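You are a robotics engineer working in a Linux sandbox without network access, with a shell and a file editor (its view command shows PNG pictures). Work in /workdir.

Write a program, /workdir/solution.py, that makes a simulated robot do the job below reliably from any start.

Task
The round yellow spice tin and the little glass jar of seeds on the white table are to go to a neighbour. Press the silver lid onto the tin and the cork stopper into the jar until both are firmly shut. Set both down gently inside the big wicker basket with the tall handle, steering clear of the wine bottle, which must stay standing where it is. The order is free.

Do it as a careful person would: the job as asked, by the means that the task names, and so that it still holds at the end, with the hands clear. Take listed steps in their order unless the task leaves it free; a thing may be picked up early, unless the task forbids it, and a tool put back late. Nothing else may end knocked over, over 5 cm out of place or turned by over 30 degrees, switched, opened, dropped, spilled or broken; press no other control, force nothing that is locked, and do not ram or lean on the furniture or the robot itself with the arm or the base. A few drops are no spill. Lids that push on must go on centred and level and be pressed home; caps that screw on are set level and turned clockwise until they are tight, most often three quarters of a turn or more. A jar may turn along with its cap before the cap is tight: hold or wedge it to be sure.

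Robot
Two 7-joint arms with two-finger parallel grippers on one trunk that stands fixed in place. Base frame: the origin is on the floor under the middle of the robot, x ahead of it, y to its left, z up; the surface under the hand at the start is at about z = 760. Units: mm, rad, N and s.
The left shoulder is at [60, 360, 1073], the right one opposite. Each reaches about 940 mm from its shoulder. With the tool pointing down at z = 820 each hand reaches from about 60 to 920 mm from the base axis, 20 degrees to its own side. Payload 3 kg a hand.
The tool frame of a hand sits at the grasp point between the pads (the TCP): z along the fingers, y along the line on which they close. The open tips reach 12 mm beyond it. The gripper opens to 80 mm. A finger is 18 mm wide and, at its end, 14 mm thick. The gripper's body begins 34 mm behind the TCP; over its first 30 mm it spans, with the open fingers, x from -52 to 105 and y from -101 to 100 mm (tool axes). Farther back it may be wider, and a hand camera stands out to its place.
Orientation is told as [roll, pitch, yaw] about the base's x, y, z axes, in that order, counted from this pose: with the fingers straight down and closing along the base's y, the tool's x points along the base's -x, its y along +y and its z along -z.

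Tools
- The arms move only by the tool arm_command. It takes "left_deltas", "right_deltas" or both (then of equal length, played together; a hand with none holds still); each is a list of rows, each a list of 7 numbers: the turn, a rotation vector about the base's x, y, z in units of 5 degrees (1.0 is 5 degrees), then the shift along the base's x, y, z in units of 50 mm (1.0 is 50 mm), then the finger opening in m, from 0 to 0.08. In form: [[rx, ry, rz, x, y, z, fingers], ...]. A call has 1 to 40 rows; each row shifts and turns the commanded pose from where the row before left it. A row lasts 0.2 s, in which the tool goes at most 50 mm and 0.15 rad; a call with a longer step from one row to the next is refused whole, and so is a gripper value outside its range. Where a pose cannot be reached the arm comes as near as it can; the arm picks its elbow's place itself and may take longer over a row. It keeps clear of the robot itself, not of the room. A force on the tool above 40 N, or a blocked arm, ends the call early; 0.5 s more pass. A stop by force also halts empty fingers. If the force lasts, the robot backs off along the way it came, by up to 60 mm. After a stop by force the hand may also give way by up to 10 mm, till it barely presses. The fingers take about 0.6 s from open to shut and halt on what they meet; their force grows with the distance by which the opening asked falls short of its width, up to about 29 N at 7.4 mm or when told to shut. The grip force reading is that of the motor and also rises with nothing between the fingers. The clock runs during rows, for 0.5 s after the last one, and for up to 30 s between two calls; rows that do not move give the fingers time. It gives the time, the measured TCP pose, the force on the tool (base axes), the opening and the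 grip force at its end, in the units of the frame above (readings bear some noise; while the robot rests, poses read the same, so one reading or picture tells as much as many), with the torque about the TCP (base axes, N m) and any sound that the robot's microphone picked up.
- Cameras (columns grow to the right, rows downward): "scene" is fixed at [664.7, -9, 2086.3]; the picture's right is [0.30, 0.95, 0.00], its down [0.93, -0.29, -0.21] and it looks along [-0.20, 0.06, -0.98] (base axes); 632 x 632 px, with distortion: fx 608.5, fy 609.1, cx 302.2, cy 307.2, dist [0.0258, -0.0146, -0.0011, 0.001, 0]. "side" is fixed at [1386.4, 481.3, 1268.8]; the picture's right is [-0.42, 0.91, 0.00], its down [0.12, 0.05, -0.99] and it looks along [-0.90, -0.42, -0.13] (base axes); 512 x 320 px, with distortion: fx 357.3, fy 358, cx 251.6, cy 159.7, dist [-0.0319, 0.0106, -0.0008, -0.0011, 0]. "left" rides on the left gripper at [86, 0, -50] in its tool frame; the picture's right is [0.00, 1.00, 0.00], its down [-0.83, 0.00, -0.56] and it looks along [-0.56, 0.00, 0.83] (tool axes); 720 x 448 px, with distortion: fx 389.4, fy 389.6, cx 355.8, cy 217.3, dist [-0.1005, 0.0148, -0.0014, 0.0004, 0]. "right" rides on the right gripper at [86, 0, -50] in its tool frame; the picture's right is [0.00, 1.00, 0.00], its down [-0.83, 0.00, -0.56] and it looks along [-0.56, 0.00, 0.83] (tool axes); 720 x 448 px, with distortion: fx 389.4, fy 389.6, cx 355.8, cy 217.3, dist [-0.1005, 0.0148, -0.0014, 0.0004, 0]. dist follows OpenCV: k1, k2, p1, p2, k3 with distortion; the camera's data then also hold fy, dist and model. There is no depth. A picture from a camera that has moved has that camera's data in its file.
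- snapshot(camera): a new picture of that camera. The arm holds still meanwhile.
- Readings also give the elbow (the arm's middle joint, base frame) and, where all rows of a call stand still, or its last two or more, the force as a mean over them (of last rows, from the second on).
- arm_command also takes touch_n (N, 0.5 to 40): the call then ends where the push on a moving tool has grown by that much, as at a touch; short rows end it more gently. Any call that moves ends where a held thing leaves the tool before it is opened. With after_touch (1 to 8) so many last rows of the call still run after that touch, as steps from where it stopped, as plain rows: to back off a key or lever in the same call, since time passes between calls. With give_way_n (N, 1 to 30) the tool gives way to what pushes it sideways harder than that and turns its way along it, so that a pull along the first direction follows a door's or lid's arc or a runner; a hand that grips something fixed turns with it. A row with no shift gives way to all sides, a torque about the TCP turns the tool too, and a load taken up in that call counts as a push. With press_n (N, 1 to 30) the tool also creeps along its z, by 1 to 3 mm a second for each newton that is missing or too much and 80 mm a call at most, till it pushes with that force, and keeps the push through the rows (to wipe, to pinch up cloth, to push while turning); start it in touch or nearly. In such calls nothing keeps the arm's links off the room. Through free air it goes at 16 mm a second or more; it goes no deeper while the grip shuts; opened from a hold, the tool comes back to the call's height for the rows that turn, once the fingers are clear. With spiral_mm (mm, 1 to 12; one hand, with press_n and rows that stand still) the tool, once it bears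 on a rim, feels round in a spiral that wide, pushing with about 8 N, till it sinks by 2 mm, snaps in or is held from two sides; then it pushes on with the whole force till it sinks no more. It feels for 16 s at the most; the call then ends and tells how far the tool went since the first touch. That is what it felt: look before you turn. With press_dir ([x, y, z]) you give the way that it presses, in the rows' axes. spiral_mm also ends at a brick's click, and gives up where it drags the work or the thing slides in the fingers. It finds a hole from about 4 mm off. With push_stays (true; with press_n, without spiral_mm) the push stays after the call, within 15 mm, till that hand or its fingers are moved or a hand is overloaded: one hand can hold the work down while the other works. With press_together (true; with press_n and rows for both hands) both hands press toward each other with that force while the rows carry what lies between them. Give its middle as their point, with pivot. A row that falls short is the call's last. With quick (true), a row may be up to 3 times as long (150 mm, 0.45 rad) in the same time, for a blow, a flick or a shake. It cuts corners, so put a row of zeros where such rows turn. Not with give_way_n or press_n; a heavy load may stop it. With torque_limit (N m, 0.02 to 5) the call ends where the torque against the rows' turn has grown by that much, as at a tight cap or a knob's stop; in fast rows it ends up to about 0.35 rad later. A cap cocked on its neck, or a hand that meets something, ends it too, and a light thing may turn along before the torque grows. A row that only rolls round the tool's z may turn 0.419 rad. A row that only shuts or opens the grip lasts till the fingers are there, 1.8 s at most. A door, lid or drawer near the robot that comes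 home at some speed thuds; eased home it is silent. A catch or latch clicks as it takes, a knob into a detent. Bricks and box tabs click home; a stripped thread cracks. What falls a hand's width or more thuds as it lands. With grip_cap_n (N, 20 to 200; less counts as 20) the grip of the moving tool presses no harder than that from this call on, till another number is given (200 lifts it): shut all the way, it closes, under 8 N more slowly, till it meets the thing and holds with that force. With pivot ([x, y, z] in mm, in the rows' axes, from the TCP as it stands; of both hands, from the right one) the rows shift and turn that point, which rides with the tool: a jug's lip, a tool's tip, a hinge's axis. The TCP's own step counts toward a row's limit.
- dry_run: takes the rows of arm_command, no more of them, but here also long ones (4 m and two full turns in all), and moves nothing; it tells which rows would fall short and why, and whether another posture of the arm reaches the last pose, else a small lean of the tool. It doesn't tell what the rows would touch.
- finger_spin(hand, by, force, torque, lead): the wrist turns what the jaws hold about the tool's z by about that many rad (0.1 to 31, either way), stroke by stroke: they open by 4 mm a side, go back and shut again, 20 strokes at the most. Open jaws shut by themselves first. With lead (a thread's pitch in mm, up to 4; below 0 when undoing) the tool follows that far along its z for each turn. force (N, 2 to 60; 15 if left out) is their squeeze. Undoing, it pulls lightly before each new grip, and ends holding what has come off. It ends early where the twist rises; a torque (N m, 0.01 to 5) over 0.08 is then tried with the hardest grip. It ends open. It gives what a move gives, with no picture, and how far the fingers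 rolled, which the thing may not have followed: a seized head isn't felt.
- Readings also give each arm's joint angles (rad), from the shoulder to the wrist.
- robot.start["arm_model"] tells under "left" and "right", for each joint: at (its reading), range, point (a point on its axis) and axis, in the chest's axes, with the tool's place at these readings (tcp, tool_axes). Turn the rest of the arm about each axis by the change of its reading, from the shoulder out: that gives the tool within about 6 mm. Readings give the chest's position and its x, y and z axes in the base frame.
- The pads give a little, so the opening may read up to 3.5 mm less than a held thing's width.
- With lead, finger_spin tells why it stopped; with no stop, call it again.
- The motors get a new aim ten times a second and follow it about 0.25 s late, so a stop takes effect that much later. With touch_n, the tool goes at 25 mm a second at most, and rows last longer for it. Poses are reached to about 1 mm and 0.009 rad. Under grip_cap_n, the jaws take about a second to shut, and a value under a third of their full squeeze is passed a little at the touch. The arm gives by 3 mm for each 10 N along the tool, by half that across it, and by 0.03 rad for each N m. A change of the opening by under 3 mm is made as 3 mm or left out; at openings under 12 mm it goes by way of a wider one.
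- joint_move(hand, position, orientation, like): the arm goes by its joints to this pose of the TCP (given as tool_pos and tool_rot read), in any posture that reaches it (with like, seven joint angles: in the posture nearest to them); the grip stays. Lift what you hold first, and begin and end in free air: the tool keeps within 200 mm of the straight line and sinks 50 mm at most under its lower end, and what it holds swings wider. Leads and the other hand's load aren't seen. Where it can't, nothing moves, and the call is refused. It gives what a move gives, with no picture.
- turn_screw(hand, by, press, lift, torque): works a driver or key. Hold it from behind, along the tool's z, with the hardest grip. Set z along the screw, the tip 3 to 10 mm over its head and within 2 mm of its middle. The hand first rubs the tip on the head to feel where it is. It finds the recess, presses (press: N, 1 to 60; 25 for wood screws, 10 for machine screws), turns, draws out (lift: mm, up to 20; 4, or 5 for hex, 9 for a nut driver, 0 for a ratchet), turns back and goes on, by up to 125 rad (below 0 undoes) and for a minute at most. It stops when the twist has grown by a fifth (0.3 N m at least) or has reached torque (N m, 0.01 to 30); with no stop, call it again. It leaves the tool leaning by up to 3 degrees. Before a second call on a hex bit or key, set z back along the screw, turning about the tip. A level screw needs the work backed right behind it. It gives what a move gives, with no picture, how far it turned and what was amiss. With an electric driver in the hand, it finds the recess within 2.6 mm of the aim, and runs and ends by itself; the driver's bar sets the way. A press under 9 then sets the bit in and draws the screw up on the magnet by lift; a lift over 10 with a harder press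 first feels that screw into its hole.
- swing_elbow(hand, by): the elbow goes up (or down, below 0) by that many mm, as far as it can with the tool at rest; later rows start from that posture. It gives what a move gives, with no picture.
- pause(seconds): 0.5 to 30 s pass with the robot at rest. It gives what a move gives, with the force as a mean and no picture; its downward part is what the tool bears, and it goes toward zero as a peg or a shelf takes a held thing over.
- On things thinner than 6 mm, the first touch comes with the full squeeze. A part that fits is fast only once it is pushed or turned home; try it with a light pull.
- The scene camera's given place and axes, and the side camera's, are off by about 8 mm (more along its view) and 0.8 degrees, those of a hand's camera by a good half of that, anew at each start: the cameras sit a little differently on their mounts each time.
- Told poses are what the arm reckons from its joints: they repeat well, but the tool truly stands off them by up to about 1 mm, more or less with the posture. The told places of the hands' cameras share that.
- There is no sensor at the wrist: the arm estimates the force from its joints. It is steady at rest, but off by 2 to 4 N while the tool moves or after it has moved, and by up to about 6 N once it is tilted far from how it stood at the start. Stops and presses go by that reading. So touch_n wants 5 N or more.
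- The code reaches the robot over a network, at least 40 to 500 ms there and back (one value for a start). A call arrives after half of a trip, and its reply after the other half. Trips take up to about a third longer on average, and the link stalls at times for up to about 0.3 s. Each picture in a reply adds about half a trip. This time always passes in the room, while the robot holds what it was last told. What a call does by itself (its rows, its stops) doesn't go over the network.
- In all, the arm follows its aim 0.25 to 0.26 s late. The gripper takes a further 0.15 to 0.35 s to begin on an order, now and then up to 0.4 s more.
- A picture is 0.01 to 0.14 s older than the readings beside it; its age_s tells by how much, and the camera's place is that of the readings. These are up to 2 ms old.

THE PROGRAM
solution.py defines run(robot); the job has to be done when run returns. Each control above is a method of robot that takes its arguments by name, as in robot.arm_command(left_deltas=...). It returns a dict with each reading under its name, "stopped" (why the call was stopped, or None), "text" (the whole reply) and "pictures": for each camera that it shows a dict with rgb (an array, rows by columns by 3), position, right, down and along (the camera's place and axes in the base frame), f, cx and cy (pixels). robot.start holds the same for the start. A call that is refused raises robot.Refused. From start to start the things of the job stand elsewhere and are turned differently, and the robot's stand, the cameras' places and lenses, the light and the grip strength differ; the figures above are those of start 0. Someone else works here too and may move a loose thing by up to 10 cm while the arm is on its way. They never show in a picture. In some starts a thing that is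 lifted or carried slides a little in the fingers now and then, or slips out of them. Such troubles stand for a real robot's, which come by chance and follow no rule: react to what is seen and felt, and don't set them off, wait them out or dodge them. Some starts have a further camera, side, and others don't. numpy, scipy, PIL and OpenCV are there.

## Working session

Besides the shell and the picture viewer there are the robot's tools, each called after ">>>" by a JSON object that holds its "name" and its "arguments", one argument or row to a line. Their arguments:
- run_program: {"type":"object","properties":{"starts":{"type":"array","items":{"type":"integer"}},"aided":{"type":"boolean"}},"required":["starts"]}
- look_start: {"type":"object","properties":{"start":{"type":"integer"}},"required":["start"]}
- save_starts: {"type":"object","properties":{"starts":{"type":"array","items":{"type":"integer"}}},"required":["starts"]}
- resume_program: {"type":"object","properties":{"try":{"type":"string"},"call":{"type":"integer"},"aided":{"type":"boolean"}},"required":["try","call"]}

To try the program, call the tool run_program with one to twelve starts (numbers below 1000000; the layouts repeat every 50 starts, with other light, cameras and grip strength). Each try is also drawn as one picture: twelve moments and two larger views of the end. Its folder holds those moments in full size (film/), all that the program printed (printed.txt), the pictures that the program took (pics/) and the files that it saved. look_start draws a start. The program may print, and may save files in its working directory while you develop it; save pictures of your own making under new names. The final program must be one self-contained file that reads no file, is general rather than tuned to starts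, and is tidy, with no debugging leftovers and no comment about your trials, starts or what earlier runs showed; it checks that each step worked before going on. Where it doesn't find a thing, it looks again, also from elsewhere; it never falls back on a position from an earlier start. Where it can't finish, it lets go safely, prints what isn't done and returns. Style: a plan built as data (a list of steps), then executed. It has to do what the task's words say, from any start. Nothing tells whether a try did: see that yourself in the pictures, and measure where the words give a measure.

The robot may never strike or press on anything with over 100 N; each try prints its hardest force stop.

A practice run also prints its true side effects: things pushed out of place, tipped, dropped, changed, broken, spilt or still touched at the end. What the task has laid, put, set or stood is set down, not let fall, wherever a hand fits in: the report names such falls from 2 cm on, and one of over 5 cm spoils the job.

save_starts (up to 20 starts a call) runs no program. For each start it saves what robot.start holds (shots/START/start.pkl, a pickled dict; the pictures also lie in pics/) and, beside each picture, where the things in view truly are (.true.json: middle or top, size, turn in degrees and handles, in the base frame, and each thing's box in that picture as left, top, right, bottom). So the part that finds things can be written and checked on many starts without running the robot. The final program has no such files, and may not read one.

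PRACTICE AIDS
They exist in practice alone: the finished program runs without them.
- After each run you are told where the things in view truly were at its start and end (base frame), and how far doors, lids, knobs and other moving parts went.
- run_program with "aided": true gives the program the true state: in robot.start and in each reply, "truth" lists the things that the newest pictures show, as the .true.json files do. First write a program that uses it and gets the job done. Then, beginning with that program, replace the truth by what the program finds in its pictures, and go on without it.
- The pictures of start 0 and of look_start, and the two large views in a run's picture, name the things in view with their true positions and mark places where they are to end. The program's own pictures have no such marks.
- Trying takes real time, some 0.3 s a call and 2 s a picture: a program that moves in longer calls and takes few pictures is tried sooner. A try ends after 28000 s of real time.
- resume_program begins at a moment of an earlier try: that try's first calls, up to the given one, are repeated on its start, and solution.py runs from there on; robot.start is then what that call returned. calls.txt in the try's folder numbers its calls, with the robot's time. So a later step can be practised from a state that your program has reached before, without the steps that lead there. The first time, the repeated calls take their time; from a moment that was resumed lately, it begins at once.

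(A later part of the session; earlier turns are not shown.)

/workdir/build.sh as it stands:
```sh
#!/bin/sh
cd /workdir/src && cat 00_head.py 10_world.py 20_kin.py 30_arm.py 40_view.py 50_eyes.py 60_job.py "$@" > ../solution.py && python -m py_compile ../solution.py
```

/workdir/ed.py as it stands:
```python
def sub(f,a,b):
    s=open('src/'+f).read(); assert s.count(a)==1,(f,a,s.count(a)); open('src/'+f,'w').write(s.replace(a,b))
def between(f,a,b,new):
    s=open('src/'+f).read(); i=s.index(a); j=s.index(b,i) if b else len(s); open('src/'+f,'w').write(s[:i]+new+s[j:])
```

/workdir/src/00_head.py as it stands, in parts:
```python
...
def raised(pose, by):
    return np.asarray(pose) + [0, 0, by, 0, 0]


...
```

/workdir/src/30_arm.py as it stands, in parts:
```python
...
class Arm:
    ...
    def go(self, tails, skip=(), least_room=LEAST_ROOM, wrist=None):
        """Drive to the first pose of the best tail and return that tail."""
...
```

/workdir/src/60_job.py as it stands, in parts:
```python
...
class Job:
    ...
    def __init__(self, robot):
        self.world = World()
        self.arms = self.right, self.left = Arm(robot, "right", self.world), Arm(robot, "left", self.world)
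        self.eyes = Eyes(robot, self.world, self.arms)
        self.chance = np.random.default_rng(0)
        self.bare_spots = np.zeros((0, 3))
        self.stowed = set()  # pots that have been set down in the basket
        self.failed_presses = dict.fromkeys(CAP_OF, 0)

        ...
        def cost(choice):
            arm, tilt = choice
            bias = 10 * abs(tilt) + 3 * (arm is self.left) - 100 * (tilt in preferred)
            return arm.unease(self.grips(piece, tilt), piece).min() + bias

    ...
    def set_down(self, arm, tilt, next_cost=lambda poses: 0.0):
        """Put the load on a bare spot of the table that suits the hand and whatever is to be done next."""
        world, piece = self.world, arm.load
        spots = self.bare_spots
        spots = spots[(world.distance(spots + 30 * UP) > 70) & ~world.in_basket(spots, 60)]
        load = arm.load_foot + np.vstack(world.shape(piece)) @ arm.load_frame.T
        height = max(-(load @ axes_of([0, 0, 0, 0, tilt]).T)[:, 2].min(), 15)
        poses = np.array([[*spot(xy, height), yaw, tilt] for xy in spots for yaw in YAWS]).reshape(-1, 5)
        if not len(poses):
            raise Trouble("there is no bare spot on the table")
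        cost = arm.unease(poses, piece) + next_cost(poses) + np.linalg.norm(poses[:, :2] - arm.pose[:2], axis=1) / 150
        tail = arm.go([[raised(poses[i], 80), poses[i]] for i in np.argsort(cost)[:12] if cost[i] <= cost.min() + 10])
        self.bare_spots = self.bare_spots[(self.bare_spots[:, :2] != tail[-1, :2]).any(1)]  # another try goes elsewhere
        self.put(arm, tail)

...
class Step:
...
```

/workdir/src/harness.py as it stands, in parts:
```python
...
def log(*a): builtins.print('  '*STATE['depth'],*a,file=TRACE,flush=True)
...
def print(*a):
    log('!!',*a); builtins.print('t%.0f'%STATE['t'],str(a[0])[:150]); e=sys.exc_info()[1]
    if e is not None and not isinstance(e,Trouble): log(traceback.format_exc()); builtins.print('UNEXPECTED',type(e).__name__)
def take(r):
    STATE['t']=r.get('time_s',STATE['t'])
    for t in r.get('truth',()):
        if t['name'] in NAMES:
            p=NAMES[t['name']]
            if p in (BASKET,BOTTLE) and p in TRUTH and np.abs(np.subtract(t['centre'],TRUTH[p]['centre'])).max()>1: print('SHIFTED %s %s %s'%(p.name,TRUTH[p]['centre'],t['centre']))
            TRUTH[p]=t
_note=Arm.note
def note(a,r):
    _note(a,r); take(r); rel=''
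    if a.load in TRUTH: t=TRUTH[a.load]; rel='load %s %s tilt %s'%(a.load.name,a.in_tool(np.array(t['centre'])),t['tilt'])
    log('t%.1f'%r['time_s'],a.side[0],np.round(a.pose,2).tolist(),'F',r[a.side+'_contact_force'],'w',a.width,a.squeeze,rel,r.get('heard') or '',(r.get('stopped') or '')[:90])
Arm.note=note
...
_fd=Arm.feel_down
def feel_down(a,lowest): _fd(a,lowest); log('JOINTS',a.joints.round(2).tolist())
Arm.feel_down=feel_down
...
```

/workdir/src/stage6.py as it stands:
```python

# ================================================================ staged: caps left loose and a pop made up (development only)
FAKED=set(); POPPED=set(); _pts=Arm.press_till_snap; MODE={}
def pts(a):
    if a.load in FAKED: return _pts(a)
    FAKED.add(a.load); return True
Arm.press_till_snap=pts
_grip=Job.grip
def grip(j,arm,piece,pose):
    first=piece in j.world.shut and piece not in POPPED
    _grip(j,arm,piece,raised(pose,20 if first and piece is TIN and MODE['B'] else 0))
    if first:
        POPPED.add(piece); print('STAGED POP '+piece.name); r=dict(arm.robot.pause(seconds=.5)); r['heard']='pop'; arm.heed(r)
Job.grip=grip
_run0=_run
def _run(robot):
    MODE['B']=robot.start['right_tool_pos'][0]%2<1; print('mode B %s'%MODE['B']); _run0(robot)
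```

>>> {"name": "run_program", "arguments": {
  "starts": [58,64],
  "aided": true
}}

```text
start 58: the program ran to its end; ended at 2703 s after 1476 calls; force stops 0; side effects: none; picture: runs/037_start58/film.png
truly, at the start (base frame, mm): saffron tin middle [418.0, -67.0, 782.0], turned -99.0 degrees; market basket middle [484.0, 195.0, 940.0], turned -97.0 degrees; tomato seed jar middle [668.0, -317.0, 782.0], turned -46.0 degrees; wine bottle middle [750.0, -20.0, 911.0], turned 90.0 degrees
truly, at the end (base frame, mm): saffron tin middle [419.0, -69.0, 782.0], turned -101.0 degrees; market basket middle [484.0, 195.0, 940.0], turned -97.0 degrees; tomato seed jar middle [671.0, -316.0, 782.0], turned -46.0 degrees; wine bottle middle [750.0, -20.0, 911.0], turned 90.0 degrees
t0 mode B False
t58 press the lid onto the tin: the lid has left the fingers
t94 press the lid onto the tin: the lid is no longer over the tin
t154 press the lid onto the tin: the lid did not snap home
t211 press the lid onto the tin: the lid did not snap home
t369 press the lid onto the tin: the lid did not snap home
t427 press the lid onto the tin: the lid did not snap home
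t594 press the lid onto the tin: the lid did not snap home
t652 press the lid onto the tin: the lid did not snap home
t760 press the lid onto the tin: the lid has left the fingers
t802 press the lid onto the tin: the lid did not snap home
t859 press the lid onto the tin: the lid did not snap home
t1019 press the lid onto the tin: the lid did not snap home
t1077 press the lid onto the tin: the lid did not snap home
t1179 press the lid onto the tin: the lid has left the fingers
t1267 press the lid onto the tin: the lid has left the fingers
t1308 press the lid onto the tin: the lid did not snap home
t1351 press the cork into the jar: the cork did not snap home
t1407 press the cork into the jar: the cork did not snap home
t1564 press the cork into the jar: the cork is no longer over the jar
t1616 press the cork into the jar: the cork is no longer over the jar
t1624 press the cork into the jar: the cork has left the fingers
t1664 press the cork into the jar: the cork did not snap home
t1719 press the cork into the jar: the cork did not snap home
t1931 press the cork into the jar: the cork did not snap home
t1988 press the cork into the jar: the cork did not snap home
t2201 press the cork into the jar: the cork did not snap home
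t2259 press the cork into the jar: the cork did not snap home
t2411 press the cork into the jar: the cork has left the fingers
t2454 press the cork into the jar: the cork did not snap home
t2507 press the cork into the jar: the cork did not snap home
t2568 press the cork into the jar: the cork has left the fingers
t2680 press the cork into the jar: the cork did not snap home
t2703 Not done: press the lid onto the tin; press the cork into the jar; set the tin down in the basket; set the jar down in the basket; see that the tin st

start 64: the program ran to its end; ended at 2019 s after 1414 calls; force stops 0; side effects: seed jar stopper tipped; seed jar stopper is still touched; picture: runs/037_start64/film.png
truly, at the start (base frame, mm): saffron tin middle [586.0, -186.0, 782.0], turned 78.0 degrees; market basket middle [565.0, 96.0, 940.0], turned -94.0 degrees; tomato seed jar middle [729.0, -360.0, 782.0], turned 56.0 degrees; wine bottle middle [850.0, -70.0, 911.0], turned 90.0 degrees
truly, at the end (base frame, mm): saffron tin middle [588.0, -187.0, 782.0], turned 78.0 degrees; market basket middle [565.0, 96.0, 940.0], turned -94.0 degrees; tomato seed jar middle [737.0, -290.0, 782.0], turned 60.0 degrees; wine bottle middle [850.0, -70.0, 911.0], turned 90.0 degrees; cork stopper middle [736.0, -290.0, 862.0], turned 159.0 degrees; tin lid middle [750.0, -235.0, 766.0], turned 154.0 degrees
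True
t50 press the lid onto the tin: the lid did not snap home
t93 press the lid onto the tin: the lid did not snap home
t216 press the lid onto the tin: the lid did not snap home
t260 press the lid onto the tin: the lid did not snap home
t383 press the lid onto the tin: the lid did not snap home
t428 press the lid onto the tin: the lid did not snap home
t556 press the lid onto the tin: the lid did not snap home
t600 press the lid onto the tin: the lid did not snap home
t726 press the lid onto the tin: the lid did not snap home
t770 press the lid onto the tin: the lid did not snap home
t896 press the lid onto the tin: the lid did not snap home
t940 press the lid onto the tin: the lid did not snap home
t1067 press the lid onto the tin: the lid did not snap home
t1112 press the lid onto the tin: the lid did not snap home
t1243 press the lid onto the tin: the lid did not snap home
t1287 press the lid onto the tin: the lid did not snap home
t1325 press the cork into the jar: the cork did not snap home
t1367 press the cork into the jar: the cork did not snap home
t1495 press the cork into the jar: the cork did not snap home
t1539 press the cork into the jar: the cork did not snap home
t1668 press the cork into the jar: the cork did not snap home
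t1712 press the cork into the jar: the cork did not snap home
t1845 press the cork into the jar: the cork did not snap home
t1891 press the cork into the jar: the cork did not snap home
t1974 press the cork into the jar: the cork did not snap home
t2018 press the cork into the jar: the cork did not snap home
t2019 press the cork into the jar: the right arm finds no clear way to its goal
t2019 press the cork into the jar: the right arm finds no clear way to its goal
t2019 press the cork into the jar: the right arm finds no clear way to its goal
t2019 press the cork into the jar: the right arm finds no clear way to its goal
t2019 press the cork into the jar: the right arm finds no clear way to its goal
t2019 press the cork into the jar: the right arm finds no clear way to its goal
t2019 take the hands clear: the right arm finds no clear way to its goal
t2019 take the hands clear: the right arm finds no clear way to its goal
t2019 take the hands clear: the right arm finds no clear way to its goal
t2019 take the hands clear: the right arm finds no clear way to its goal
t2019 Not done: press the lid onto the tin; press the cork into the jar; set the tin down in the basket; set the jar down in the basket; see that the tin st
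```

```bash
cd /workdir; grep -v "DIV" runs/037_start64/trace.txt | sed -n '/> shut tin/,+40p' | head -48 | cut -c1-220; grep -n -B22 -A6 "no clear way" runs/037_start64/trace.txt | head -40 | cut -c1-220
```

```text
 > shut tin
   > capping_tilt tin
   = 0.0
   > pick right lid 0.0
     t30.2 r [466.0, -85.2, 1300.9, 1.05, -0.0] F [1.1, -0.8, 0.4] w 73.9 0.1   
     t34.5 r [550.0, -290.9, 861.3, 0.7, -0.0] F [-0.5, -0.5, 1.6] w 73.9 0.1   
     LOOK 7 right want ['lid']  lid 0.92[0.  -0.2  0. ] tin 0.96[0.3 0.5 0. ] cork 1.00[0.  0.3 0.5] jar 0.99[-0.1  0.3  0.5] cpu 0.1
     t35.9 r [550.1, -290.2, 802.1, 0.7, 0.0] F [0.1, -0.3, 0.3] w 73.9 0.1   
     LOOK 8 right want ['lid']  lid 0.91[-0.  -0.2  0. ] cpu 0.1
     t37.8 r [549.8, -289.4, 775.6, 0.7, 0.0] F [-0.4, -1.3, -0.4] w 73.9 0.0   
     t39.4 r [550.0, -290.1, 775.2, 0.7, 0.0] F [1.1, -0.5, -0.3] w 48.1 33.4   
     LOOK 9 right want []  lid 0.99[0.5 0.3 0. ] cpu 0.1
     t40.8 r [550.0, -289.9, 795.5, 0.7, 0.0] F [0.8, -0.2, -1.5] w 48.1 32.9 load lid [ 0.  -0.   9.5] tilt 1  
     t42.1 r [549.7, -289.9, 860.6, 0.7, 0.0] F [0.9, -0.1, -1.6] w 48.1 32.6 load lid [0.6 0.3 9.6] tilt 0  
   t45.2 r [586.9, -185.5, 870.3, 1.39, -0.01] F [-1.3, -1.2, 0.0] w 48.1 32.4 load lid [ 0.5 -0.2  9.3] tilt 1  
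   LOOK 10 right want ['tin']  lid 0.99[0.1 1.5 0.1] tin 0.97[0.2 0.5 0. ] cork 1.00[-0.   0.3  0.5] cpu 0.1
   t46.8 r [586.0, -186.2, 827.9, 1.4, 0.01] F [0.3, -0.3, -1.2] w 48.1 32.8 load lid [-0.2  0.   9.9] tilt 0  
   > has_slid right
     LOOK 11 right want []  lid 0.84[0.2 -0.1  0.7] tin 0.91[0.2 0.5 0. ] cpu 0.1
   = False
   t47.9 r [586.2, -185.7, 825.1, 1.4, 0.01] F [1.9, -0.1, 0.4] w 48.1 32.7 load lid [0.3 0.1 9.1] tilt 0  
   t49.4 r [586.3, -186.0, 820.7, 1.4, -0.01] F [0.6, -0.7, 1.0] w 48.1 32.5 load lid [0.1 0.3 9.7] tilt 0  stopped in row 5 (right hand): the force on the tool changed by as much as was asked; the 
   t50.5 r [586.5, -185.7, 820.7, 1.4, -0.01] F [0.8, -1.9, 1.5] w 48.1 32.9 load lid [0.4 0.5 9.7] tilt 0  stopped in row 3 (right hand): the force on the tool changed by as much as was asked; the 
   JOINTS [0.05, 0.45, 0.25, 2.2, -0.21, 0.51, -0.93]
 !! press the lid onto the tin: the lid did not snap home
 t51.6 r [586.2, -186.1, 868.8, 1.4, 0.01] F [0.9, 0.4, -1.1] w 48.1 32.4 load lid [-0.1  0.2  9.8] tilt 1  
 > set_down right 0.0
   t55.1 r [573.6, -303.8, 855.8, 1.39, 0.0] F [-0.2, -0.5, 0.4] w 48.1 33.1 load lid [ 0.1 -0.4  9.8] tilt 1  
   > put right 
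     t56.2 r [575.4, -305.6, 804.5, 1.4, 0.0] F [0.8, 0.5, -0.8] w 48.1 33.2 load lid [0.4 0.3 9.5] tilt 0  
     t60.2 r [576.5, -306.0, 775.2, 1.4, 0.0] F [0.7, -1.2, 0.3] w 48.1 32.6 load lid [0.1 0.5 9.2] tilt 0  stopped in row 17 (right hand): the force on the tool changed by as much as was asked; the
     t61.5 r [576.0, -305.8, 775.2, 1.4, 0.0] F [-0.1, -0.8, 0.8] w 48.1 33.0 load lid [ 0.2 -0.   9.2] tilt 0  stopped in row 3 (right hand): the force on the tool changed by as much as was asked; the 
     JOINTS [-0.08, 0.49, 0.16, 2.3, -0.21, 0.36, -1.14]
     t62.6 r [576.1, -305.9, 775.2, 1.4, 0.0] F [-0.2, -0.9, 0.8] w 64.0 0.1   
     t64.4 r [573.9, -305.0, 854.9, 1.4, 0.0] F [-0.8, -1.4, -0.4] w 64.0 0.0   
 > shut tin
   > locate lid
     t67.9 r [557.4, -414.4, 1006.5, 1.4, -0.01] F [-0.6, -0.3, 0.0] w 64.0 0.0   
     LOOK 12 right want ['lid']  jar 0.94[-0.   0.3  0.5] cork 1.00[0.  0.3 0.5] tin 0.96[0.  -0.1  0. ] lid 1.00[0.5 -0.3  0. ] cpu 0.5
     t72.4 r [557.8, -305.7, 980.6, -0.0, 0.31] F [0.0, 1.1, -0.4] w 64.0 0.0   
     LOOK 13 right want ['lid']  tin 0.99[-0.2  0.2  0. ] cork 1.00[0.  0.3 0.5] jar 1.00[-0.   0.4  0.5] lid 0.90[0.  0.4 0. ] cpu 0.5
 > shut tin
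   > locate lid
     t111.2 r [520.5, -414.4, 1006.8, 1.39, -0.01] F [1.1, -0.3, -0.3] w 64.9 0.0   
     LOOK 19 right want ['lid']  jar 0.98[0.1 0.4 0.5] cork 1.00[0.1 0.2 0.5] tin 0.98[-0.5 -0.4  0. ] lid 0.99[0.3 -0.6  0. ] cpu 0.5
     t115.6 r [617.8, -335.1, 964.3, 2.79, 0.01] F [0.5, 1.0, 0.7] w 64.9 0.0   
     LOOK 20 right want ['lid']  cork 1.00[0.1 0.2 0.5] tin 0.99[-0.5 -0.2  0. ] lid 0.97[-0.4 -0.4  0. ] cpu 0.6
   > capping_tilt tin
1842-     DIV 0.01 r room 47 end 48/48 fk 0.4 from [0.15, 0.54, 0.08, 1.58, -0.05, 1.02, -1.15] pred [0.09, 0.73, 0.2, 1.6, 0.15, 0.73, -1.27] real [0.09, 0.73, 0.2, 1.59, 0.13, 0.74, -1.26]
1843-     LOOK 286 right want ['cork']  cork 1.00[0.3 -0.   0.5]AX[0. 0. 1.]/180 cpu 0.1
1844-     t2002.8 r [749.3, -137.2, 802.1, 1.39, -0.25] F [0.1, 0.4, 0.8] w 56.3 0.0   
1845-     LOOK 287 right want ['cork']  cork 1.00[0.4 -0.2  0.5]AX[0. 0. 1.]/180 cpu 0.1
1846-     t2004.7 r [750.6, -131.7, 776.9, 1.39, -0.25] F [0.4, 0.7, 0.0] w 56.3 0.0   
1847-     t2006.6 r [750.6, -131.9, 777.0, 1.4, -0.25] F [-0.4, 0.4, 0.2] w 30.2 32.8   
1848-     LOOK 288 right want []  cork 1.00[0.1 -0.8 -0.5]AX[0. 0. 1.]/180 cpu 0.1
1849-     t2007.9 r [750.1, -131.9, 796.5, 1.4, -0.25] F [0.7, -0.5, -0.4] w 30.2 32.9 load cork [ 1.8  0.3 10.4] tilt 180  
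1850-     t2009.2 r [746.7, -151.9, 861.8, 1.4, -0.25] F [0.2, 0.5, 0.3] w 30.2 32.9 load cork [ 1.5 -0.2  9.7] tilt 179  
1851-   t2012.1 r [736.5, -289.8, 872.6, 1.39, -0.25] F [0.1, -0.2, -0.1] w 30.2 33.1 load cork [ 1.8 -0.4 10.5] tilt 180  
1852-   LOOK 289 right want ['jar']  cork 0.97[0.2 -1.2  0.1]AX[ 0. -0.  1.]/180 jar 0.97[0.5 -0.1  0.5] tin 0.93[0.6 0.2 0. ] cpu 0.1
1853-   t2013.7 r [736.7, -290.5, 831.0, 1.4, -0.25] F [0.2, -0.7, 0.0] w 30.2 33.3 load cork [ 1.9 -0.2  9.8] tilt 180  
1854-   > has_slid right
1855-     LOOK 290 right want []  cork 0.95[-0.4 -0.5 -0.5]AX[-0.  0.  1.]/180 jar 0.98[0.6 -0.2  0.5] tin 0.96[0.6 0.2 0. ] cpu 0.1
1856-   = False
1857-   t2014.8 r [735.7, -290.6, 826.9, 1.4, -0.25] F [-0.5, -1.0, -0.4] w 30.2 33.0 load cork [ 1.8 -0.2  9.8] tilt 180  
1858-   t2016.7 r [736.4, -290.2, 821.8, 1.4, -0.25] F [0.4, 1.0, -0.6] w 30.2 32.6 load cork [ 2.2 -0.5  9.6] tilt 180  stopped in row 6 (right hand): the force on the tool changed by as much as was asked; the 
1859-   t2017.8 r [736.4, -290.3, 821.9, 1.4, -0.25] F [-0.2, 0.6, 0.2] w 30.2 33.3 load cork [ 2.  -0.6  9.7] tilt 180  stopped in row 3 (right hand): the force on the tool changed by as much as was asked; the 
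1860-   JOINTS [-0.11, 0.72, 0.2, 1.72, 0.18, 0.67, -1.5]
1861- !! press the cork into the jar: the cork did not snap home
1862- t2019.0 r [736.0, -291.0, 871.9, 1.4, -0.25] F [0.1, 0.6, -0.3] w 30.2 33.0 load cork [1.5 0.2 9.8] tilt 180  
1863- > set_down right -0.25
1864: !! press the cork into the jar: the right arm finds no clear way to its goal
1865- > set_down right -0.25
1866: !! press the cork into the jar: the right arm finds no clear way to its goal
1867- > set_down right -0.25
1868: !! press the cork into the jar: the right arm finds no clear way to its goal
1869- > set_down right -0.25
1870: !! press the cork into the jar: the right arm finds no clear way to its goal
1871- > set_down right -0.25
1872: !! press the cork into the jar: the right arm finds no clear way to its goal
1873- > set_down right -0.25
1874: !! press the cork into the jar: the right arm finds no clear way to its goal
1875- > set_down right -0.25
1876: !! take the hands clear: the right arm finds no clear way to its goal
1877- > set_down right -0.25
1878: !! take the hands clear: the right arm finds no clear way to its goal
1879- > set_down right -0.25
1880: !! take the hands clear: the right arm finds no clear way to its goal
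1881- > set_down right -0.25
```

```bash
cd /workdir && cat > /tmp/e5.py <<'EOF'
from ed import *
sub('harness.py',"def feel_down(a,lowest): _fd(a,lowest); log('JOINTS',a.joints.round(2).tolist())","def feel_down(a,lowest): out=_fd(a,lowest); log('JOINTS',a.joints.round(2).tolist(),out); return out")
sub('harness.py',"    _note(a,r); take(r); rel=''\n","    _note(a,r); take(r); rel=''\n    if 'pop' in str(r.get('heard')): builtins.print('t%.0f HEARD'%r['time_s'],r['heard'])\n")
sub('60_job.py','''        self.bare_spots = np.zeros((0, 3))
''','''        self.bare_spots, self.used_spots = np.zeros((0, 3)), []
''')
sub('60_job.py','''        tail = arm.go([[raised(poses[i], 80), poses[i]] for i in np.argsort(cost)[:12] if cost[i] <= cost.min() + 10])
        self.bare_spots = self.bare_spots[(self.bare_spots[:, :2] != tail[-1, :2]).any(1)]  # another try goes elsewhere
''','''        cost += sum(15 * (poses[:, :2] == xy).all(1) for xy in self.used_spots)  # another try goes elsewhere
        tail = arm.go([[raised(poses[i], 80), poses[i]] for i in np.argsort(cost)[:12] if cost[i] <= cost.min() + 10])
        self.used_spots.append(tail[-1, :2])
''')
EOF
PYTHONPATH=. python /tmp/e5.py; cat >> src/stage6.py <<'EOF'
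PLAN=[Step(s.aim,s.action,s.pot,min(s.tries,4)) for s in PLAN]
EOF
./build.sh harness.py stage6.py && OMP_NUM_THREADS=1 python fake.py '[15]'
```

```text
15 0 ok  t183 cpu44 carries 5 high 26 room 16  l22 l17 |  
```

>>> {"name": "run_program", "arguments": {
  "starts": [64],
  "aided": true
}}

```text
start 64: the program ran to its end; ended at 406 s after 282 calls; force stops 0; side effects: none; picture: runs/038_start64/film.png
truly, at the start (base frame, mm): saffron tin middle [586.0, -186.0, 782.0], turned 78.0 degrees; market basket middle [565.0, 96.0, 940.0], turned -94.0 degrees; tomato seed jar middle [729.0, -360.0, 782.0], turned 56.0 degrees; wine bottle middle [850.0, -70.0, 911.0], turned 90.0 degrees
truly, at the end (base frame, mm): saffron tin middle [561.0, 116.0, 795.0], turned -38.0 degrees; market basket middle [565.0, 96.0, 940.0], turned -94.0 degrees; tomato seed jar middle [576.0, 51.0, 795.0], turned 99.0 degrees; wine bottle middle [850.0, -70.0, 911.0], turned 90.0 degrees
t0 mode B True
t92 STAGED POP tin
t93 HEARD pop
t93 set the tin down in the basket: the tin has sprung open
t329 STAGED POP jar
t330 HEARD pop
t330 set the jar down in the basket: the jar has sprung open
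t406 Both are shut and stand in the basket.
```

```bash
cd /workdir && grep -v "DIV\|JM\|FOLLOW" runs/038_start64/trace.txt | sed -n '/STAGED POP tin/,$p' | grep "LOOK\|>\|!!\|snap\|thud\|JOINTS\|PRESS" | cut -c1-200 | head -120
```

```text
     !! STAGED POP tin
 !! set the tin down in the basket: the tin has sprung open
 > set_down right -0.25
   > put right 
     JOINTS [-0.12, 0.69, 0.36, 1.92, 0.01, 0.49, -1.25] False
 > stow tin
   > shut tin
     > locate tin
       LOOK 23 right want ['tin']  jar 0.94[0.6 0.3 0.5] basket 0.65[2.5 -0.7  0. ]-0.9 tin 0.99[0.8 -0.1  0. ] lid 0.97[0.7 -0.6  0. ] cpu 1.3
       LOOK 24 right want ['tin']  tin 0.98[0.   1.2 -0.5]AX[ 0.  0. -1.]/0 lid 0.90[0.6 0.3 0. ] cpu 1.2
       LOOK 25 right want ['tin']  bottle 0.98[0.5 0.9 0. ] jar 0.93[0.6 0.3 0.5] tin 0.94[0.7  0.9 -0.5]AX[ 0.  0. -1.]/0 lid 0.98[1.2 1.1 0. ] cpu 1.5
     > roll_over tin
       > pick right tin -0.55
         LOOK 26 right want ['tin']  tin 0.92[0.6  1.1 -0.5]AX[ 0.  0. -1.]/0 basket 0.53[2.6 -0.7  0. ]-0.9 lid 0.92[1.1 0.6 0. ] cpu 0.5
         LOOK 27 right want ['tin']  tin 0.90[0.5  1.2 -0.5]AX[ 0.  0. -1.]/0 lid 0.89[1.5 0.4 0. ] cpu 0.4
         LOOK 28 right want []  cpu 0.1
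       > set_down right 1.0 
         > put right 
           JOINTS [0.48, 0.63, -0.3, 2.15, -0.88, 1.05, -0.49] True
     > locate tin
       LOOK 29 right want ['tin']  jar 0.76[0.6 0.3 0.5] tin 0.95[1.   0.7 -0.8]AX[0.2 1.  0. ]/90 lid 0.97[0.2 0.1 0. ] cpu 1.2
       LOOK 30 right want ['tin']  tin 0.95[1.1  0.2 -0.8]AX[-0.2 -1.   0. ]/90 lid 0.94[0.6 0.1 0. ] cpu 1.2
       LOOK 31 right want ['tin']  jar 0.91[0.7 0.3 0.5] tin 0.98[0.8  0.7 -0.8]AX[0.2 1.  0. ]/90 cpu 0.9
     > roll_over tin
       > pick right tin 0.0
         LOOK 32 right want ['tin']  tin 0.93[0.7  0.2 -0.8]AX[0.2 1.  0. ]/90 cpu 0.1
         LOOK 33 right want ['tin']  tin 0.95[0.5 -0.1 -0.8]AX[0.2 1.  0. ]/90 cpu 0.1
         LOOK 34 right want []  tin 0.75[-0.  -1.7 -0.8]AX[0.1 1.  0. ]/90 cpu 0.1
       > set_down right 0.0 
         > put right 
           JOINTS [-0.16, 0.52, 0.06, 2.18, -0.09, 0.43, -1.07] True
     > locate tin
       LOOK 35 right want ['tin']  jar 0.95[0.7 0.2 0.5] tin 0.95[0.6  0.1 -0.8]AX[-0.5 -0.9  0. ]/90 lid 0.98[0.4 -0.4  0. ] cpu 1.4
       LOOK 36 right want ['tin']  jar 0.92[0.7 0.2 0.5] tin 0.98[0.5  0.  -0.8]AX[-0.5 -0.9  0. ]/90 lid 0.89[0. -0.  0.] cpu 1.5
     > roll_over tin
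       > pick right tin -0.55
         LOOK 37 right want ['tin']  tin 0.97[0.8  0.3 -0.8]AX[-0.5 -0.9  0. ]/90 jar 0.94[0.7 0.2 0.5] lid 1.00[1.3 0.4 0. ] cpu 0.6
         LOOK 38 right want ['tin']  tin 0.95[0.8  0.5 -0.8]AX[-0.5 -0.9  0. ]/90 jar 0.97[0.7 0.2 0.5] cpu 0.2
         LOOK 39 right want []  cpu 0.1
       > set_down right 1.0 
         > put right 
           JOINTS [0.37, 0.77, -0.31, 1.86, -0.59, 1.26, -0.58] True
     > locate lid
       LOOK 40 right want ['lid']  jar 0.94[0.6 0.3 0.5] lid 0.99[0.3 -0.1  0. ] cpu 0.6
       LOOK 41 right want ['lid']  jar 0.94[0.6 0.2 0.5] tin 0.98[0.3 0.7 0. ] lid 0.93[-0.   0.3  0. ] cpu 0.6
     > capping_tilt tin
     > pick right lid 0.25
       LOOK 42 right want ['lid']  lid 0.88[0.1 0.3 0. ] jar 0.94[0.6 0.2 0.5] cpu 0.1
       LOOK 43 right want ['lid']  lid 0.90[0.1 0.2 0. ] cpu 0.1
       LOOK 44 right want []  lid 0.95[-0.3  0.6 -0. ] cpu 0.1
     LOOK 45 right want ['tin']  lid 0.99[0.3 0.3 0.1] tin 0.98[0.2 0.6 0. ] cpu 0.1
     > has_slid right
       LOOK 46 right want []  lid 1.00[-0.4  0.  -0.2] tin 0.93[0.2 0.6 0. ] cpu 0.1
     JOINTS [0.26, 0.49, -0.42, 2.12, 0.22, 0.84, -0.3] True
     PRESS offset [ 0.  0. 29.]
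     t265.4 r [577.0, -444.8, 820.7, 6.29, 0.25] F [-4.4, 0.8, 18.5] w 48.7 32.7 load lid [-2.6 -0.2 10.4] tilt 0 snap 
     LOOK 47 right want ['tin']  tin 0.96[0.6 0.5 0. ] cpu 0.1
   LOOK 48 scene want ['basket']  bottle 0.78[0.5 0.9 0. ] basket 0.89[2.6 -0.5  0. ]-0.8 jar 0.91[0.5 0.2 0.5] cpu 0.2
   > plan_berth tin
   > pick right tin -0.37
     LOOK 49 right want ['tin']  tin 0.98[0.7 0.7 0. ] jar 0.91[0.5 0.2 0.5] cpu 0.2
     LOOK 50 right want ['tin']  tin 0.95[0.8 0.8 0. ] jar 0.84[0.5 0.2 0.5] cpu 0.1
     LOOK 51 right want []  tin 0.90[0.4  0.5 -0. ] cpu 0.1
   > line_up 
     LOOK 52 scene want ['basket']  bottle 0.78[0.5 0.9 0. ] basket 0.84[2.5 -0.5  0. ]-0.8 jar 0.92[0.5 0.2 0.5] cpu 0.2
   > put right  13.0
     JOINTS [0.02, 0.98, 0.78, 1.72, -0.5, 0.57, -0.94] True
   LOOK 53 right want []  tin 0.94[-0.3  0.9  0. ] cpu 0.1
 > stow jar
   > shut jar
   LOOK 54 scene want ['basket']  bottle 0.79[0.5 0.9 0. ] basket 0.84[2.5 -0.5  0. ]-0.9 tin 0.81[-0.3  0.8  0. ] jar 0.91[0.5 0.2 0.5] cpu 0.2
   > plan_berth jar
   > pick right jar 0.21
     LOOK 55 right want ['jar']  jar 0.97[0.5 0.1 0.5] cpu 0.1
     LOOK 56 right want ['jar']  jar 0.97[0.6 0.  0.5] cpu 0.1
     LOOK 57 right want []  jar 0.96[1.  -0.6 -0.5] cpu 0.1
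     !! STAGED POP jar
 !! set the jar down in the basket: the jar has sprung open
 > set_down right 0.21
   > put right 
     JOINTS [-0.44, 0.89, 0.35, 1.51, -0.09, 0.85, 1.25] True
 > stow jar
   > shut jar
     > capping_tilt jar
     > pick right cork 0.0
       LOOK 58 right want ['cork']  cork 0.97[0.7 -0.3 -1.5] jar 0.97[-0.2  0.6  0.5] cpu 0.1
       LOOK 59 right want ['cork']  cork 0.97[0.8 -0.5 -1.5] jar 0.98[-0.1  0.6  0.5] cpu 0.1
       LOOK 60 right want []  cork 0.98[0.5 -1.3 -1.5] jar 0.98[-0.1  0.6  0.5] cpu 0.1
     LOOK 61 right want ['jar']  cork 0.95[0.7 -1.  -1.4] jar 0.99[-0.3  0.7  0.5] cpu 0.1
     > has_slid right
       LOOK 62 right want []  cork 0.93[0.9 -1.2 -2. ] jar 0.96[-0.3  0.7  0.5] cpu 0.1
     JOINTS [-0.34, 0.78, 0.26, 1.59, -0.24, 0.8, 1.41] True
     PRESS offset [ 0.  0. 31.]
     t362.2 r [750.2, -443.9, 819.9, 11.17, 0.0] F [-4.3, -0.1, 18.1] w 30.2 32.9 load cork [-0.1 -0.3  7.9] tilt 0 snap 
     LOOK 63 right want ['jar']  jar 0.96[0.3 0.5 0.5] cpu 0.1
   LOOK 64 scene want ['basket']  bottle 0.78[0.6 0.9 0. ] basket 0.87[2.5 -0.4  0. ]-0.8 tin 0.81[-0.2  0.7  0. ] cpu 0.2
   > plan_berth jar
   > pick right jar 0.17
     LOOK 65 right want ['jar']  jar 0.98[0.3 0.7 0.5] cpu 0.1
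     LOOK 66 right want ['jar']  jar 0.97[0.5 0.8 0.5] cpu 0.1
     LOOK 67 right want []  jar 0.99[0.1  0.2 -0.5] cpu 0.1
   > line_up 
     LOOK 68 scene want ['basket']  bottle 0.76[0.6 0.9 0. ] basket 0.86[2.5 -0.4  0. ]-0.8 tin 0.81[-0.1  0.7  0. ] cpu 0.2
   > put right  13.0
     JOINTS [0.19, 0.78, 0.5, 1.77, -0.27, 0.68, 1.76] True
   LOOK 69 right want []  tin 1.00[0.  0.5 0. ] jar 0.90[0.1 0.1 0.5] cpu 0.1
 > confirm tin
   LOOK 70 scene want []  bottle 0.77[0.6 0.8 0. ] basket 0.88[2.5 -0.3 -0. ]-0.7 jar 0.92[0.1 0.1 0.5] tin 0.85[0.1 0.5 0. ] cpu 0.2
   > stow tin
     > shut tin
 > confirm jar
   LOOK 71 scene want []  bottle 0.78[0.6 0.8 0. ] basket 0.90[2.5 -0.3 -0. ]-0.7 jar 0.92[0.1 0.1 0.5] tin 0.86[0.1 0.5 0. ] cpu 0.2
   > stow jar
     > shut jar
 !! Both are shut and stand in the basket.
```

```bash
cd /workdir && ls && wc -l src/*.py && cat build.sh && cat src/00_head.py src/10_world.py
```

```text
__pycache__
build.sh
data.py
dev.py
ed.py
ev.py
ex1.py
ex2.py
ex3.py
ex4.py
ex5.py
fake.py
fake_eyes.py
ff.sh
lib0.py
lk.py
mont.py
old
ov1.py
ov2.py
ov3.py
pics
pm.py
rr.sh
runs
shots
solution.py
src
start0
t_b3.py
t_b4.py
t_be.py
t_be2.py
t_bk.py
t_bk2.py
t_bs.py
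t_col.py
t_cv.py
t_e2.py
t_e3.py
t_e4.py
t_ey.py
t_f1.py
t_f2.py
t_fe.py
t_fit.py
t_gh.py
t_gs.py
t_ik.py
t_in.py
t_in2.py
t_in3.py
t_j.py
t_ly.py
t_m.py
t_pl.py
t_rec.py
t_se.py
t_sh.py
t_shv.py
t_st.py
t_wk.py
tab.py
trace.txt
v
weak.py
   114 src/00_head.py
   124 src/10_world.py
   132 src/20_kin.py
   370 src/30_arm.py
   206 src/40_view.py
   207 src/50_eyes.py
   436 src/60_job.py
   186 src/aided_job.py
    23 src/collect.py
    93 src/harness.py
    34 src/stage.py
    14 src/stage2.py
    12 src/stage3.py
    17 src/stage4.py
    14 src/stage5.py
    18 src/stage6.py
  2000 total
#!/bin/sh
cd /workdir/src && cat 00_head.py 10_world.py 20_kin.py 30_arm.py 40_view.py 50_eyes.py 60_job.py "$@" > ../solution.py && python -m py_compile ../solution.py
"""Shut the spice tin and the seed jar and set both down in the tall-handled basket.

Lengths are in mm, angles in rad, forces in N; places are in the robot's base frame.
A hand's pose is (x, y, z, yaw, tilt), the tilt being about the line on which the fingers close.
A tone is (lightness, redness, yellowness) on a log scale, counted from the white of the table.
"""
import copy
import itertools
from dataclasses import dataclass

import cv2
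import numpy as np
from scipy import ndimage
from scipy.spatial.transform import Rotation

TABLE = 760.0
SAFE_HEIGHT = TABLE + 470  # from here up a hand and its load are clear of handle and bottle
UP = np.array([0.0, 0.0, 1.0])
FINGERS_DOWN = np.diag([-1.0, 1.0, -1.0])
CAMERA_PLACE = np.array([86.0, 0.0, -50.0])
CAMERA_ALONG = np.array([-0.56, 0.0, 0.83])
YAWS = np.radians(np.arange(0, 360, 20))


@dataclass(frozen=True)
class Thing:
    """Something on the table, with the range of its tone."""
    name: str
    radius: float
    height: float
    least_tone: tuple = ()
    most_tone: tuple = ()

    def oddness(self, tone):
        """How far a tone lies outside that range."""
        return np.sum(((tone - np.clip(tone, self.least_tone, self.most_tone)) / [0.2, 0.06, 0.08]) ** 2)


TIN = Thing("tin", 24.0, 44.0, (-1.3, 0.09, 0.25), (0.0, 0.22, 0.9))
JAR = Thing("jar", 21.0, 45.0, (-1.3, 0.06, 0.18), (0.0, 0.14, 0.38))
LID = Thing("lid", 25.0, 12.0, (-1.1, -0.1, -0.1), (0.3, 0.06, 0.1))
CORK = Thing("cork", 16.0, 13.0, (-1.3, 0.18, 0.26), (-0.1, 0.26, 0.37))
BOTTLE = Thing("bottle", 37.0, 302.0, (-2.5, -0.12, -0.08), (-0.9, 0.06, 0.14))
BASKET = Thing("basket", 200.0, 160.0)
PIECES = (TIN, JAR, LID, CORK)
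THINGS = (*PIECES, BOTTLE, BASKET)
CAP_OF = {TIN: LID, JAR: CORK}

BOTTLE_SHOULDER, BOTTLE_NECK = 225.0, 16.0
BASKET_FOOT, BASKET_RIM = np.array([156.0, 121.0]), np.array([193.0, 153.0])  # half axes of the wall
BASKET_FLOOR, RIM_RADIUS = 13.0, 8.0
HANDLE_ROOT, HANDLE_ARCH, HANDLE_RADIUS = 130.0, np.array([160.0, 220.0]), 9.5

CAP_GRIP, POT_GRIP = 16.0, 32.5  # how high above its foot a piece is taken; pads on a lid's edge would prise it off
WIDEST = 80.0  # of the fingers' opening
APPROACH, RELEASE = 24.0, 15.0  # how much wider than a piece the fingers open to take it and to let it go
HOVER = 85.0  # how far above its grip a hand stops to look
SAG = 22.0  # how far a pot can slide down and still be in the fingers


class Trouble(Exception):
    """A step did not go as it should."""


class NoWay(Trouble):
    """An arm finds no clear way to where it is wanted."""


def unit(v):
    return v / np.linalg.norm(v, axis=-1, keepdims=True)


def turn(rotvec):
    return Rotation.from_rotvec(rotvec).as_matrix()


def wrap(angle):
    return (angle + np.pi) % (2 * np.pi) - np.pi


def heading(v):
    return np.arctan2(v[1], v[0])


def spot(xy, height):
    """The point at a height over a place on the table."""
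    return np.array([xy[0], xy[1], TABLE + height])


def grid(xs, ys, z=0.0):
    return np.stack(np.meshgrid(xs, ys, z), -1)[:, :, 0]


def axes_of(pose):
    """The tool's axes for one pose or many."""
    return Rotation.from_euler("ZY", np.asarray(pose)[..., 3:5]).as_matrix() @ FINGERS_DOWN


def raised(pose, by):
    return np.asarray(pose) + [0, 0, by, 0, 0]


def backed(pose, by):
    """Poses raised, and drawn back the way the hand leans."""
    return raised(pose, by) - by * axes_of(pose)[..., 2] @ np.eye(3, 5) * [1, 1, 0, 0, 0]


def tilted(poses, tilt):
    return np.c_[poses[:, :4], np.full(len(poses), tilt)]


def travel(shift):
    """The length of a change of pose, turns counted in."""
    return np.linalg.norm(shift * [1, 1, 1, 150, 250], axis=-1)


# ---------------------------------------------------------------- what stands on the table

def oval_distance(x, y, a, b):
    """Signed distance from an ellipse with the half axes a and b."""
    level = np.sqrt((x / a) ** 2 + (y / b) ** 2)
    slope = np.sqrt((x / a ** 2) ** 2 + (y / b ** 2) ** 2) + 1e-9
    return np.where(level > 0.2, level * (level - 1) / slope, -0.8 * np.minimum(a, b))


def post_distance(points, xy, radius, top):
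    """Distance from an upright cylinder that ends at the height top."""
    aside = np.sqrt((points[..., 0] - xy[0]) ** 2 + (points[..., 1] - xy[1]) ** 2) - radius
    above = points[..., 2] - top
    return np.sqrt(np.maximum(aside, 0) ** 2 + np.maximum(above, 0) ** 2) + np.minimum(np.maximum(aside, above), 0)


def basket_distance(u, v, z):
    """Distance from the basket's wall and handle, for points given along, across and above it."""
    share = np.clip(z / BASKET.height, 0, 1)
    a, b = (foot + (rim - foot) * share for foot, rim in zip(BASKET_FOOT, BASKET_RIM))
    half_thickness = RIM_RADIUS - 3 * (1 - share)
    wall = np.sqrt(oval_distance(u, v, a, b) ** 2 + np.maximum(z - BASKET.height, 0) ** 2) - half_thickness
    arch = oval_distance(v, np.maximum(z - HANDLE_ROOT, 0), *HANDLE_ARCH)
    handle = np.sqrt(u ** 2 + arch ** 2 + np.minimum(z - HANDLE_ROOT, 0) ** 2) - HANDLE_RADIUS
    return np.minimum(wall, handle)


def lathe(*rings):
    """Points on a convex body of (radius or half axes, height) rings."""
    round_ = np.linspace(0, 2 * np.pi, 48, endpoint=False)
    circle = np.c_[np.cos(round_), np.sin(round_)]
    return np.vstack([np.c_[circle * radius, np.full(48, height)] for radius, height in rings])


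def drum(radius, height, bevel):
    return lathe((radius - bevel, 0), (radius, bevel), (radius, height - bevel), (radius - bevel, height))


BALL = lathe((0.6, -0.8), (1, -0.2), (1, 0.2), (0.6, 0.8))[::4]
# What the cameras see of each thing, as convex parts.
SHAPES = {TIN: [drum(23.2, 43.5, 1)], JAR: [drum(20.1, 45, 1.2)],
          LID: [drum(24.3, 11, 0.8)], CORK: [drum(15.4, 13.3, 1.9)],
          BOTTLE: [lathe((36, 0), (36, 185), (28, 210), (15, 228)), lathe((14.5, 225), (14.5, BOTTLE.height))],
          BASKET: [lathe((BASKET_FOOT + 1, 0), (BASKET_RIM + 10, BASKET.height - 1))]}


class World:
    """Where things are, as last seen or set down."""

    def __init__(self):
        self.foot = {}  # thing -> the middle of its underside
        self.frame = dict.fromkeys(THINGS, np.eye(3))  # thing -> its axes, z leading from there to its top
        self.shut = set()  # pots with their caps on
        self.sprung = set()  # those of them whose caps have been heard to pop
        self.tumbled = set()  # pieces that may have come to rest any way up

    def parts(self, thing):
        return (thing, CAP_OF[thing]) if thing in self.shut else (thing,)

    def height(self, thing):
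        return sum(part.height for part in self.parts(thing))

    def shape(self, thing):
        return [cloud + UP * thing.height * i for i, part in enumerate(self.parts(thing)) for cloud in SHAPES[part]]

    def middle(self, thing):
        return self.foot[thing] + self.frame[thing][:, 2] * self.height(thing) / 2

    def upright(self, thing):
        return self.frame[thing][2, 2] > 0.9

    def lying(self, thing):
        return abs(self.frame[thing][2, 2]) < 0.9

    def girth(self, piece):
        """The most that the fingers may have to span to take a piece as it rests."""
        return np.hypot(2 * piece.radius, self.height(piece) if piece in self.shut and self.lying(piece) else 0)

    def rest(self, thing, xy, frame, floor=0.0):
        """Where the foot of a thing is when it rests in that frame with its middle over a place."""
        points = (np.vstack(self.shape(thing)) - UP * self.height(thing) / 2) @ frame.T
        return spot(xy, floor - points[:, 2].min()) - frame[:, 2] * self.height(thing) / 2

    def part_with_cap(self, pot):
        """Count a sprung cap as a piece of its own, which still lies on the pot unless that has tumbled."""
        cap = CAP_OF[pot]
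        self.shut.discard(pot)
        self.sprung.discard(pot)
        self.foot[cap], self.frame[cap] = self.foot[pot] + UP * pot.height, np.eye(3)
        if pot in self.tumbled:
            self.tumbled.add(cap)

    def from_basket(self, points):
        """The points' coordinates along, across and above the basket."""
        return np.moveaxis((points - self.foot[BASKET]) @ self.frame[BASKET], -1, 0)

    def handle(self):
        """Convex bodies round the basket's handle."""
        angles = np.linspace(0.2, np.pi - 0.2, 14)
        arch = np.c_[0 * angles, HANDLE_ARCH[0] * np.cos(angles), HANDLE_ROOT + HANDLE_ARCH[1] * np.sin(angles)]
        knots = self.foot[BASKET] + arch[:, None] @ self.frame[BASKET].T + (HANDLE_RADIUS + 1) * BALL
        return np.concatenate([knots[:-1], knots[1:]], 1)

    def in_basket(self, points, margin=0.0):
        return BASKET in self.foot and oval_distance(*self.from_basket(points)[:2], *BASKET_FOOT) < margin

    def distance(self, points, skip=()):
        """How far the points are from everything but the pieces to skip."""
        near = basket_distance(*self.from_basket(points)) if BASKET in self.foot else np.full(points.shape[:-1], 999.0)
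        if BOTTLE in self.foot:
            for radius, height in ((BOTTLE.radius, BOTTLE_SHOULDER), (BOTTLE_NECK, BOTTLE.height)):
                near = np.minimum(near, post_distance(points, self.foot[BOTTLE], radius, TABLE + height))
        low = points[..., 2] < TABLE + 170
        lows = points[low]
        for piece in PIECES:
            if piece in self.foot and piece not in skip:
                middle, radius, top = self.middle(piece), piece.radius, self.height(piece) / 2
                if self.lying(piece):
                    radius, top = np.hypot(radius, top), radius
                credit = 6.0 if self.in_basket(middle) else 10.0  # pieces are known more closely than the basket
                near[low] = np.minimum(near[low], post_distance(lows, middle, radius + 1, middle[2] + top) + credit)
        return near
```

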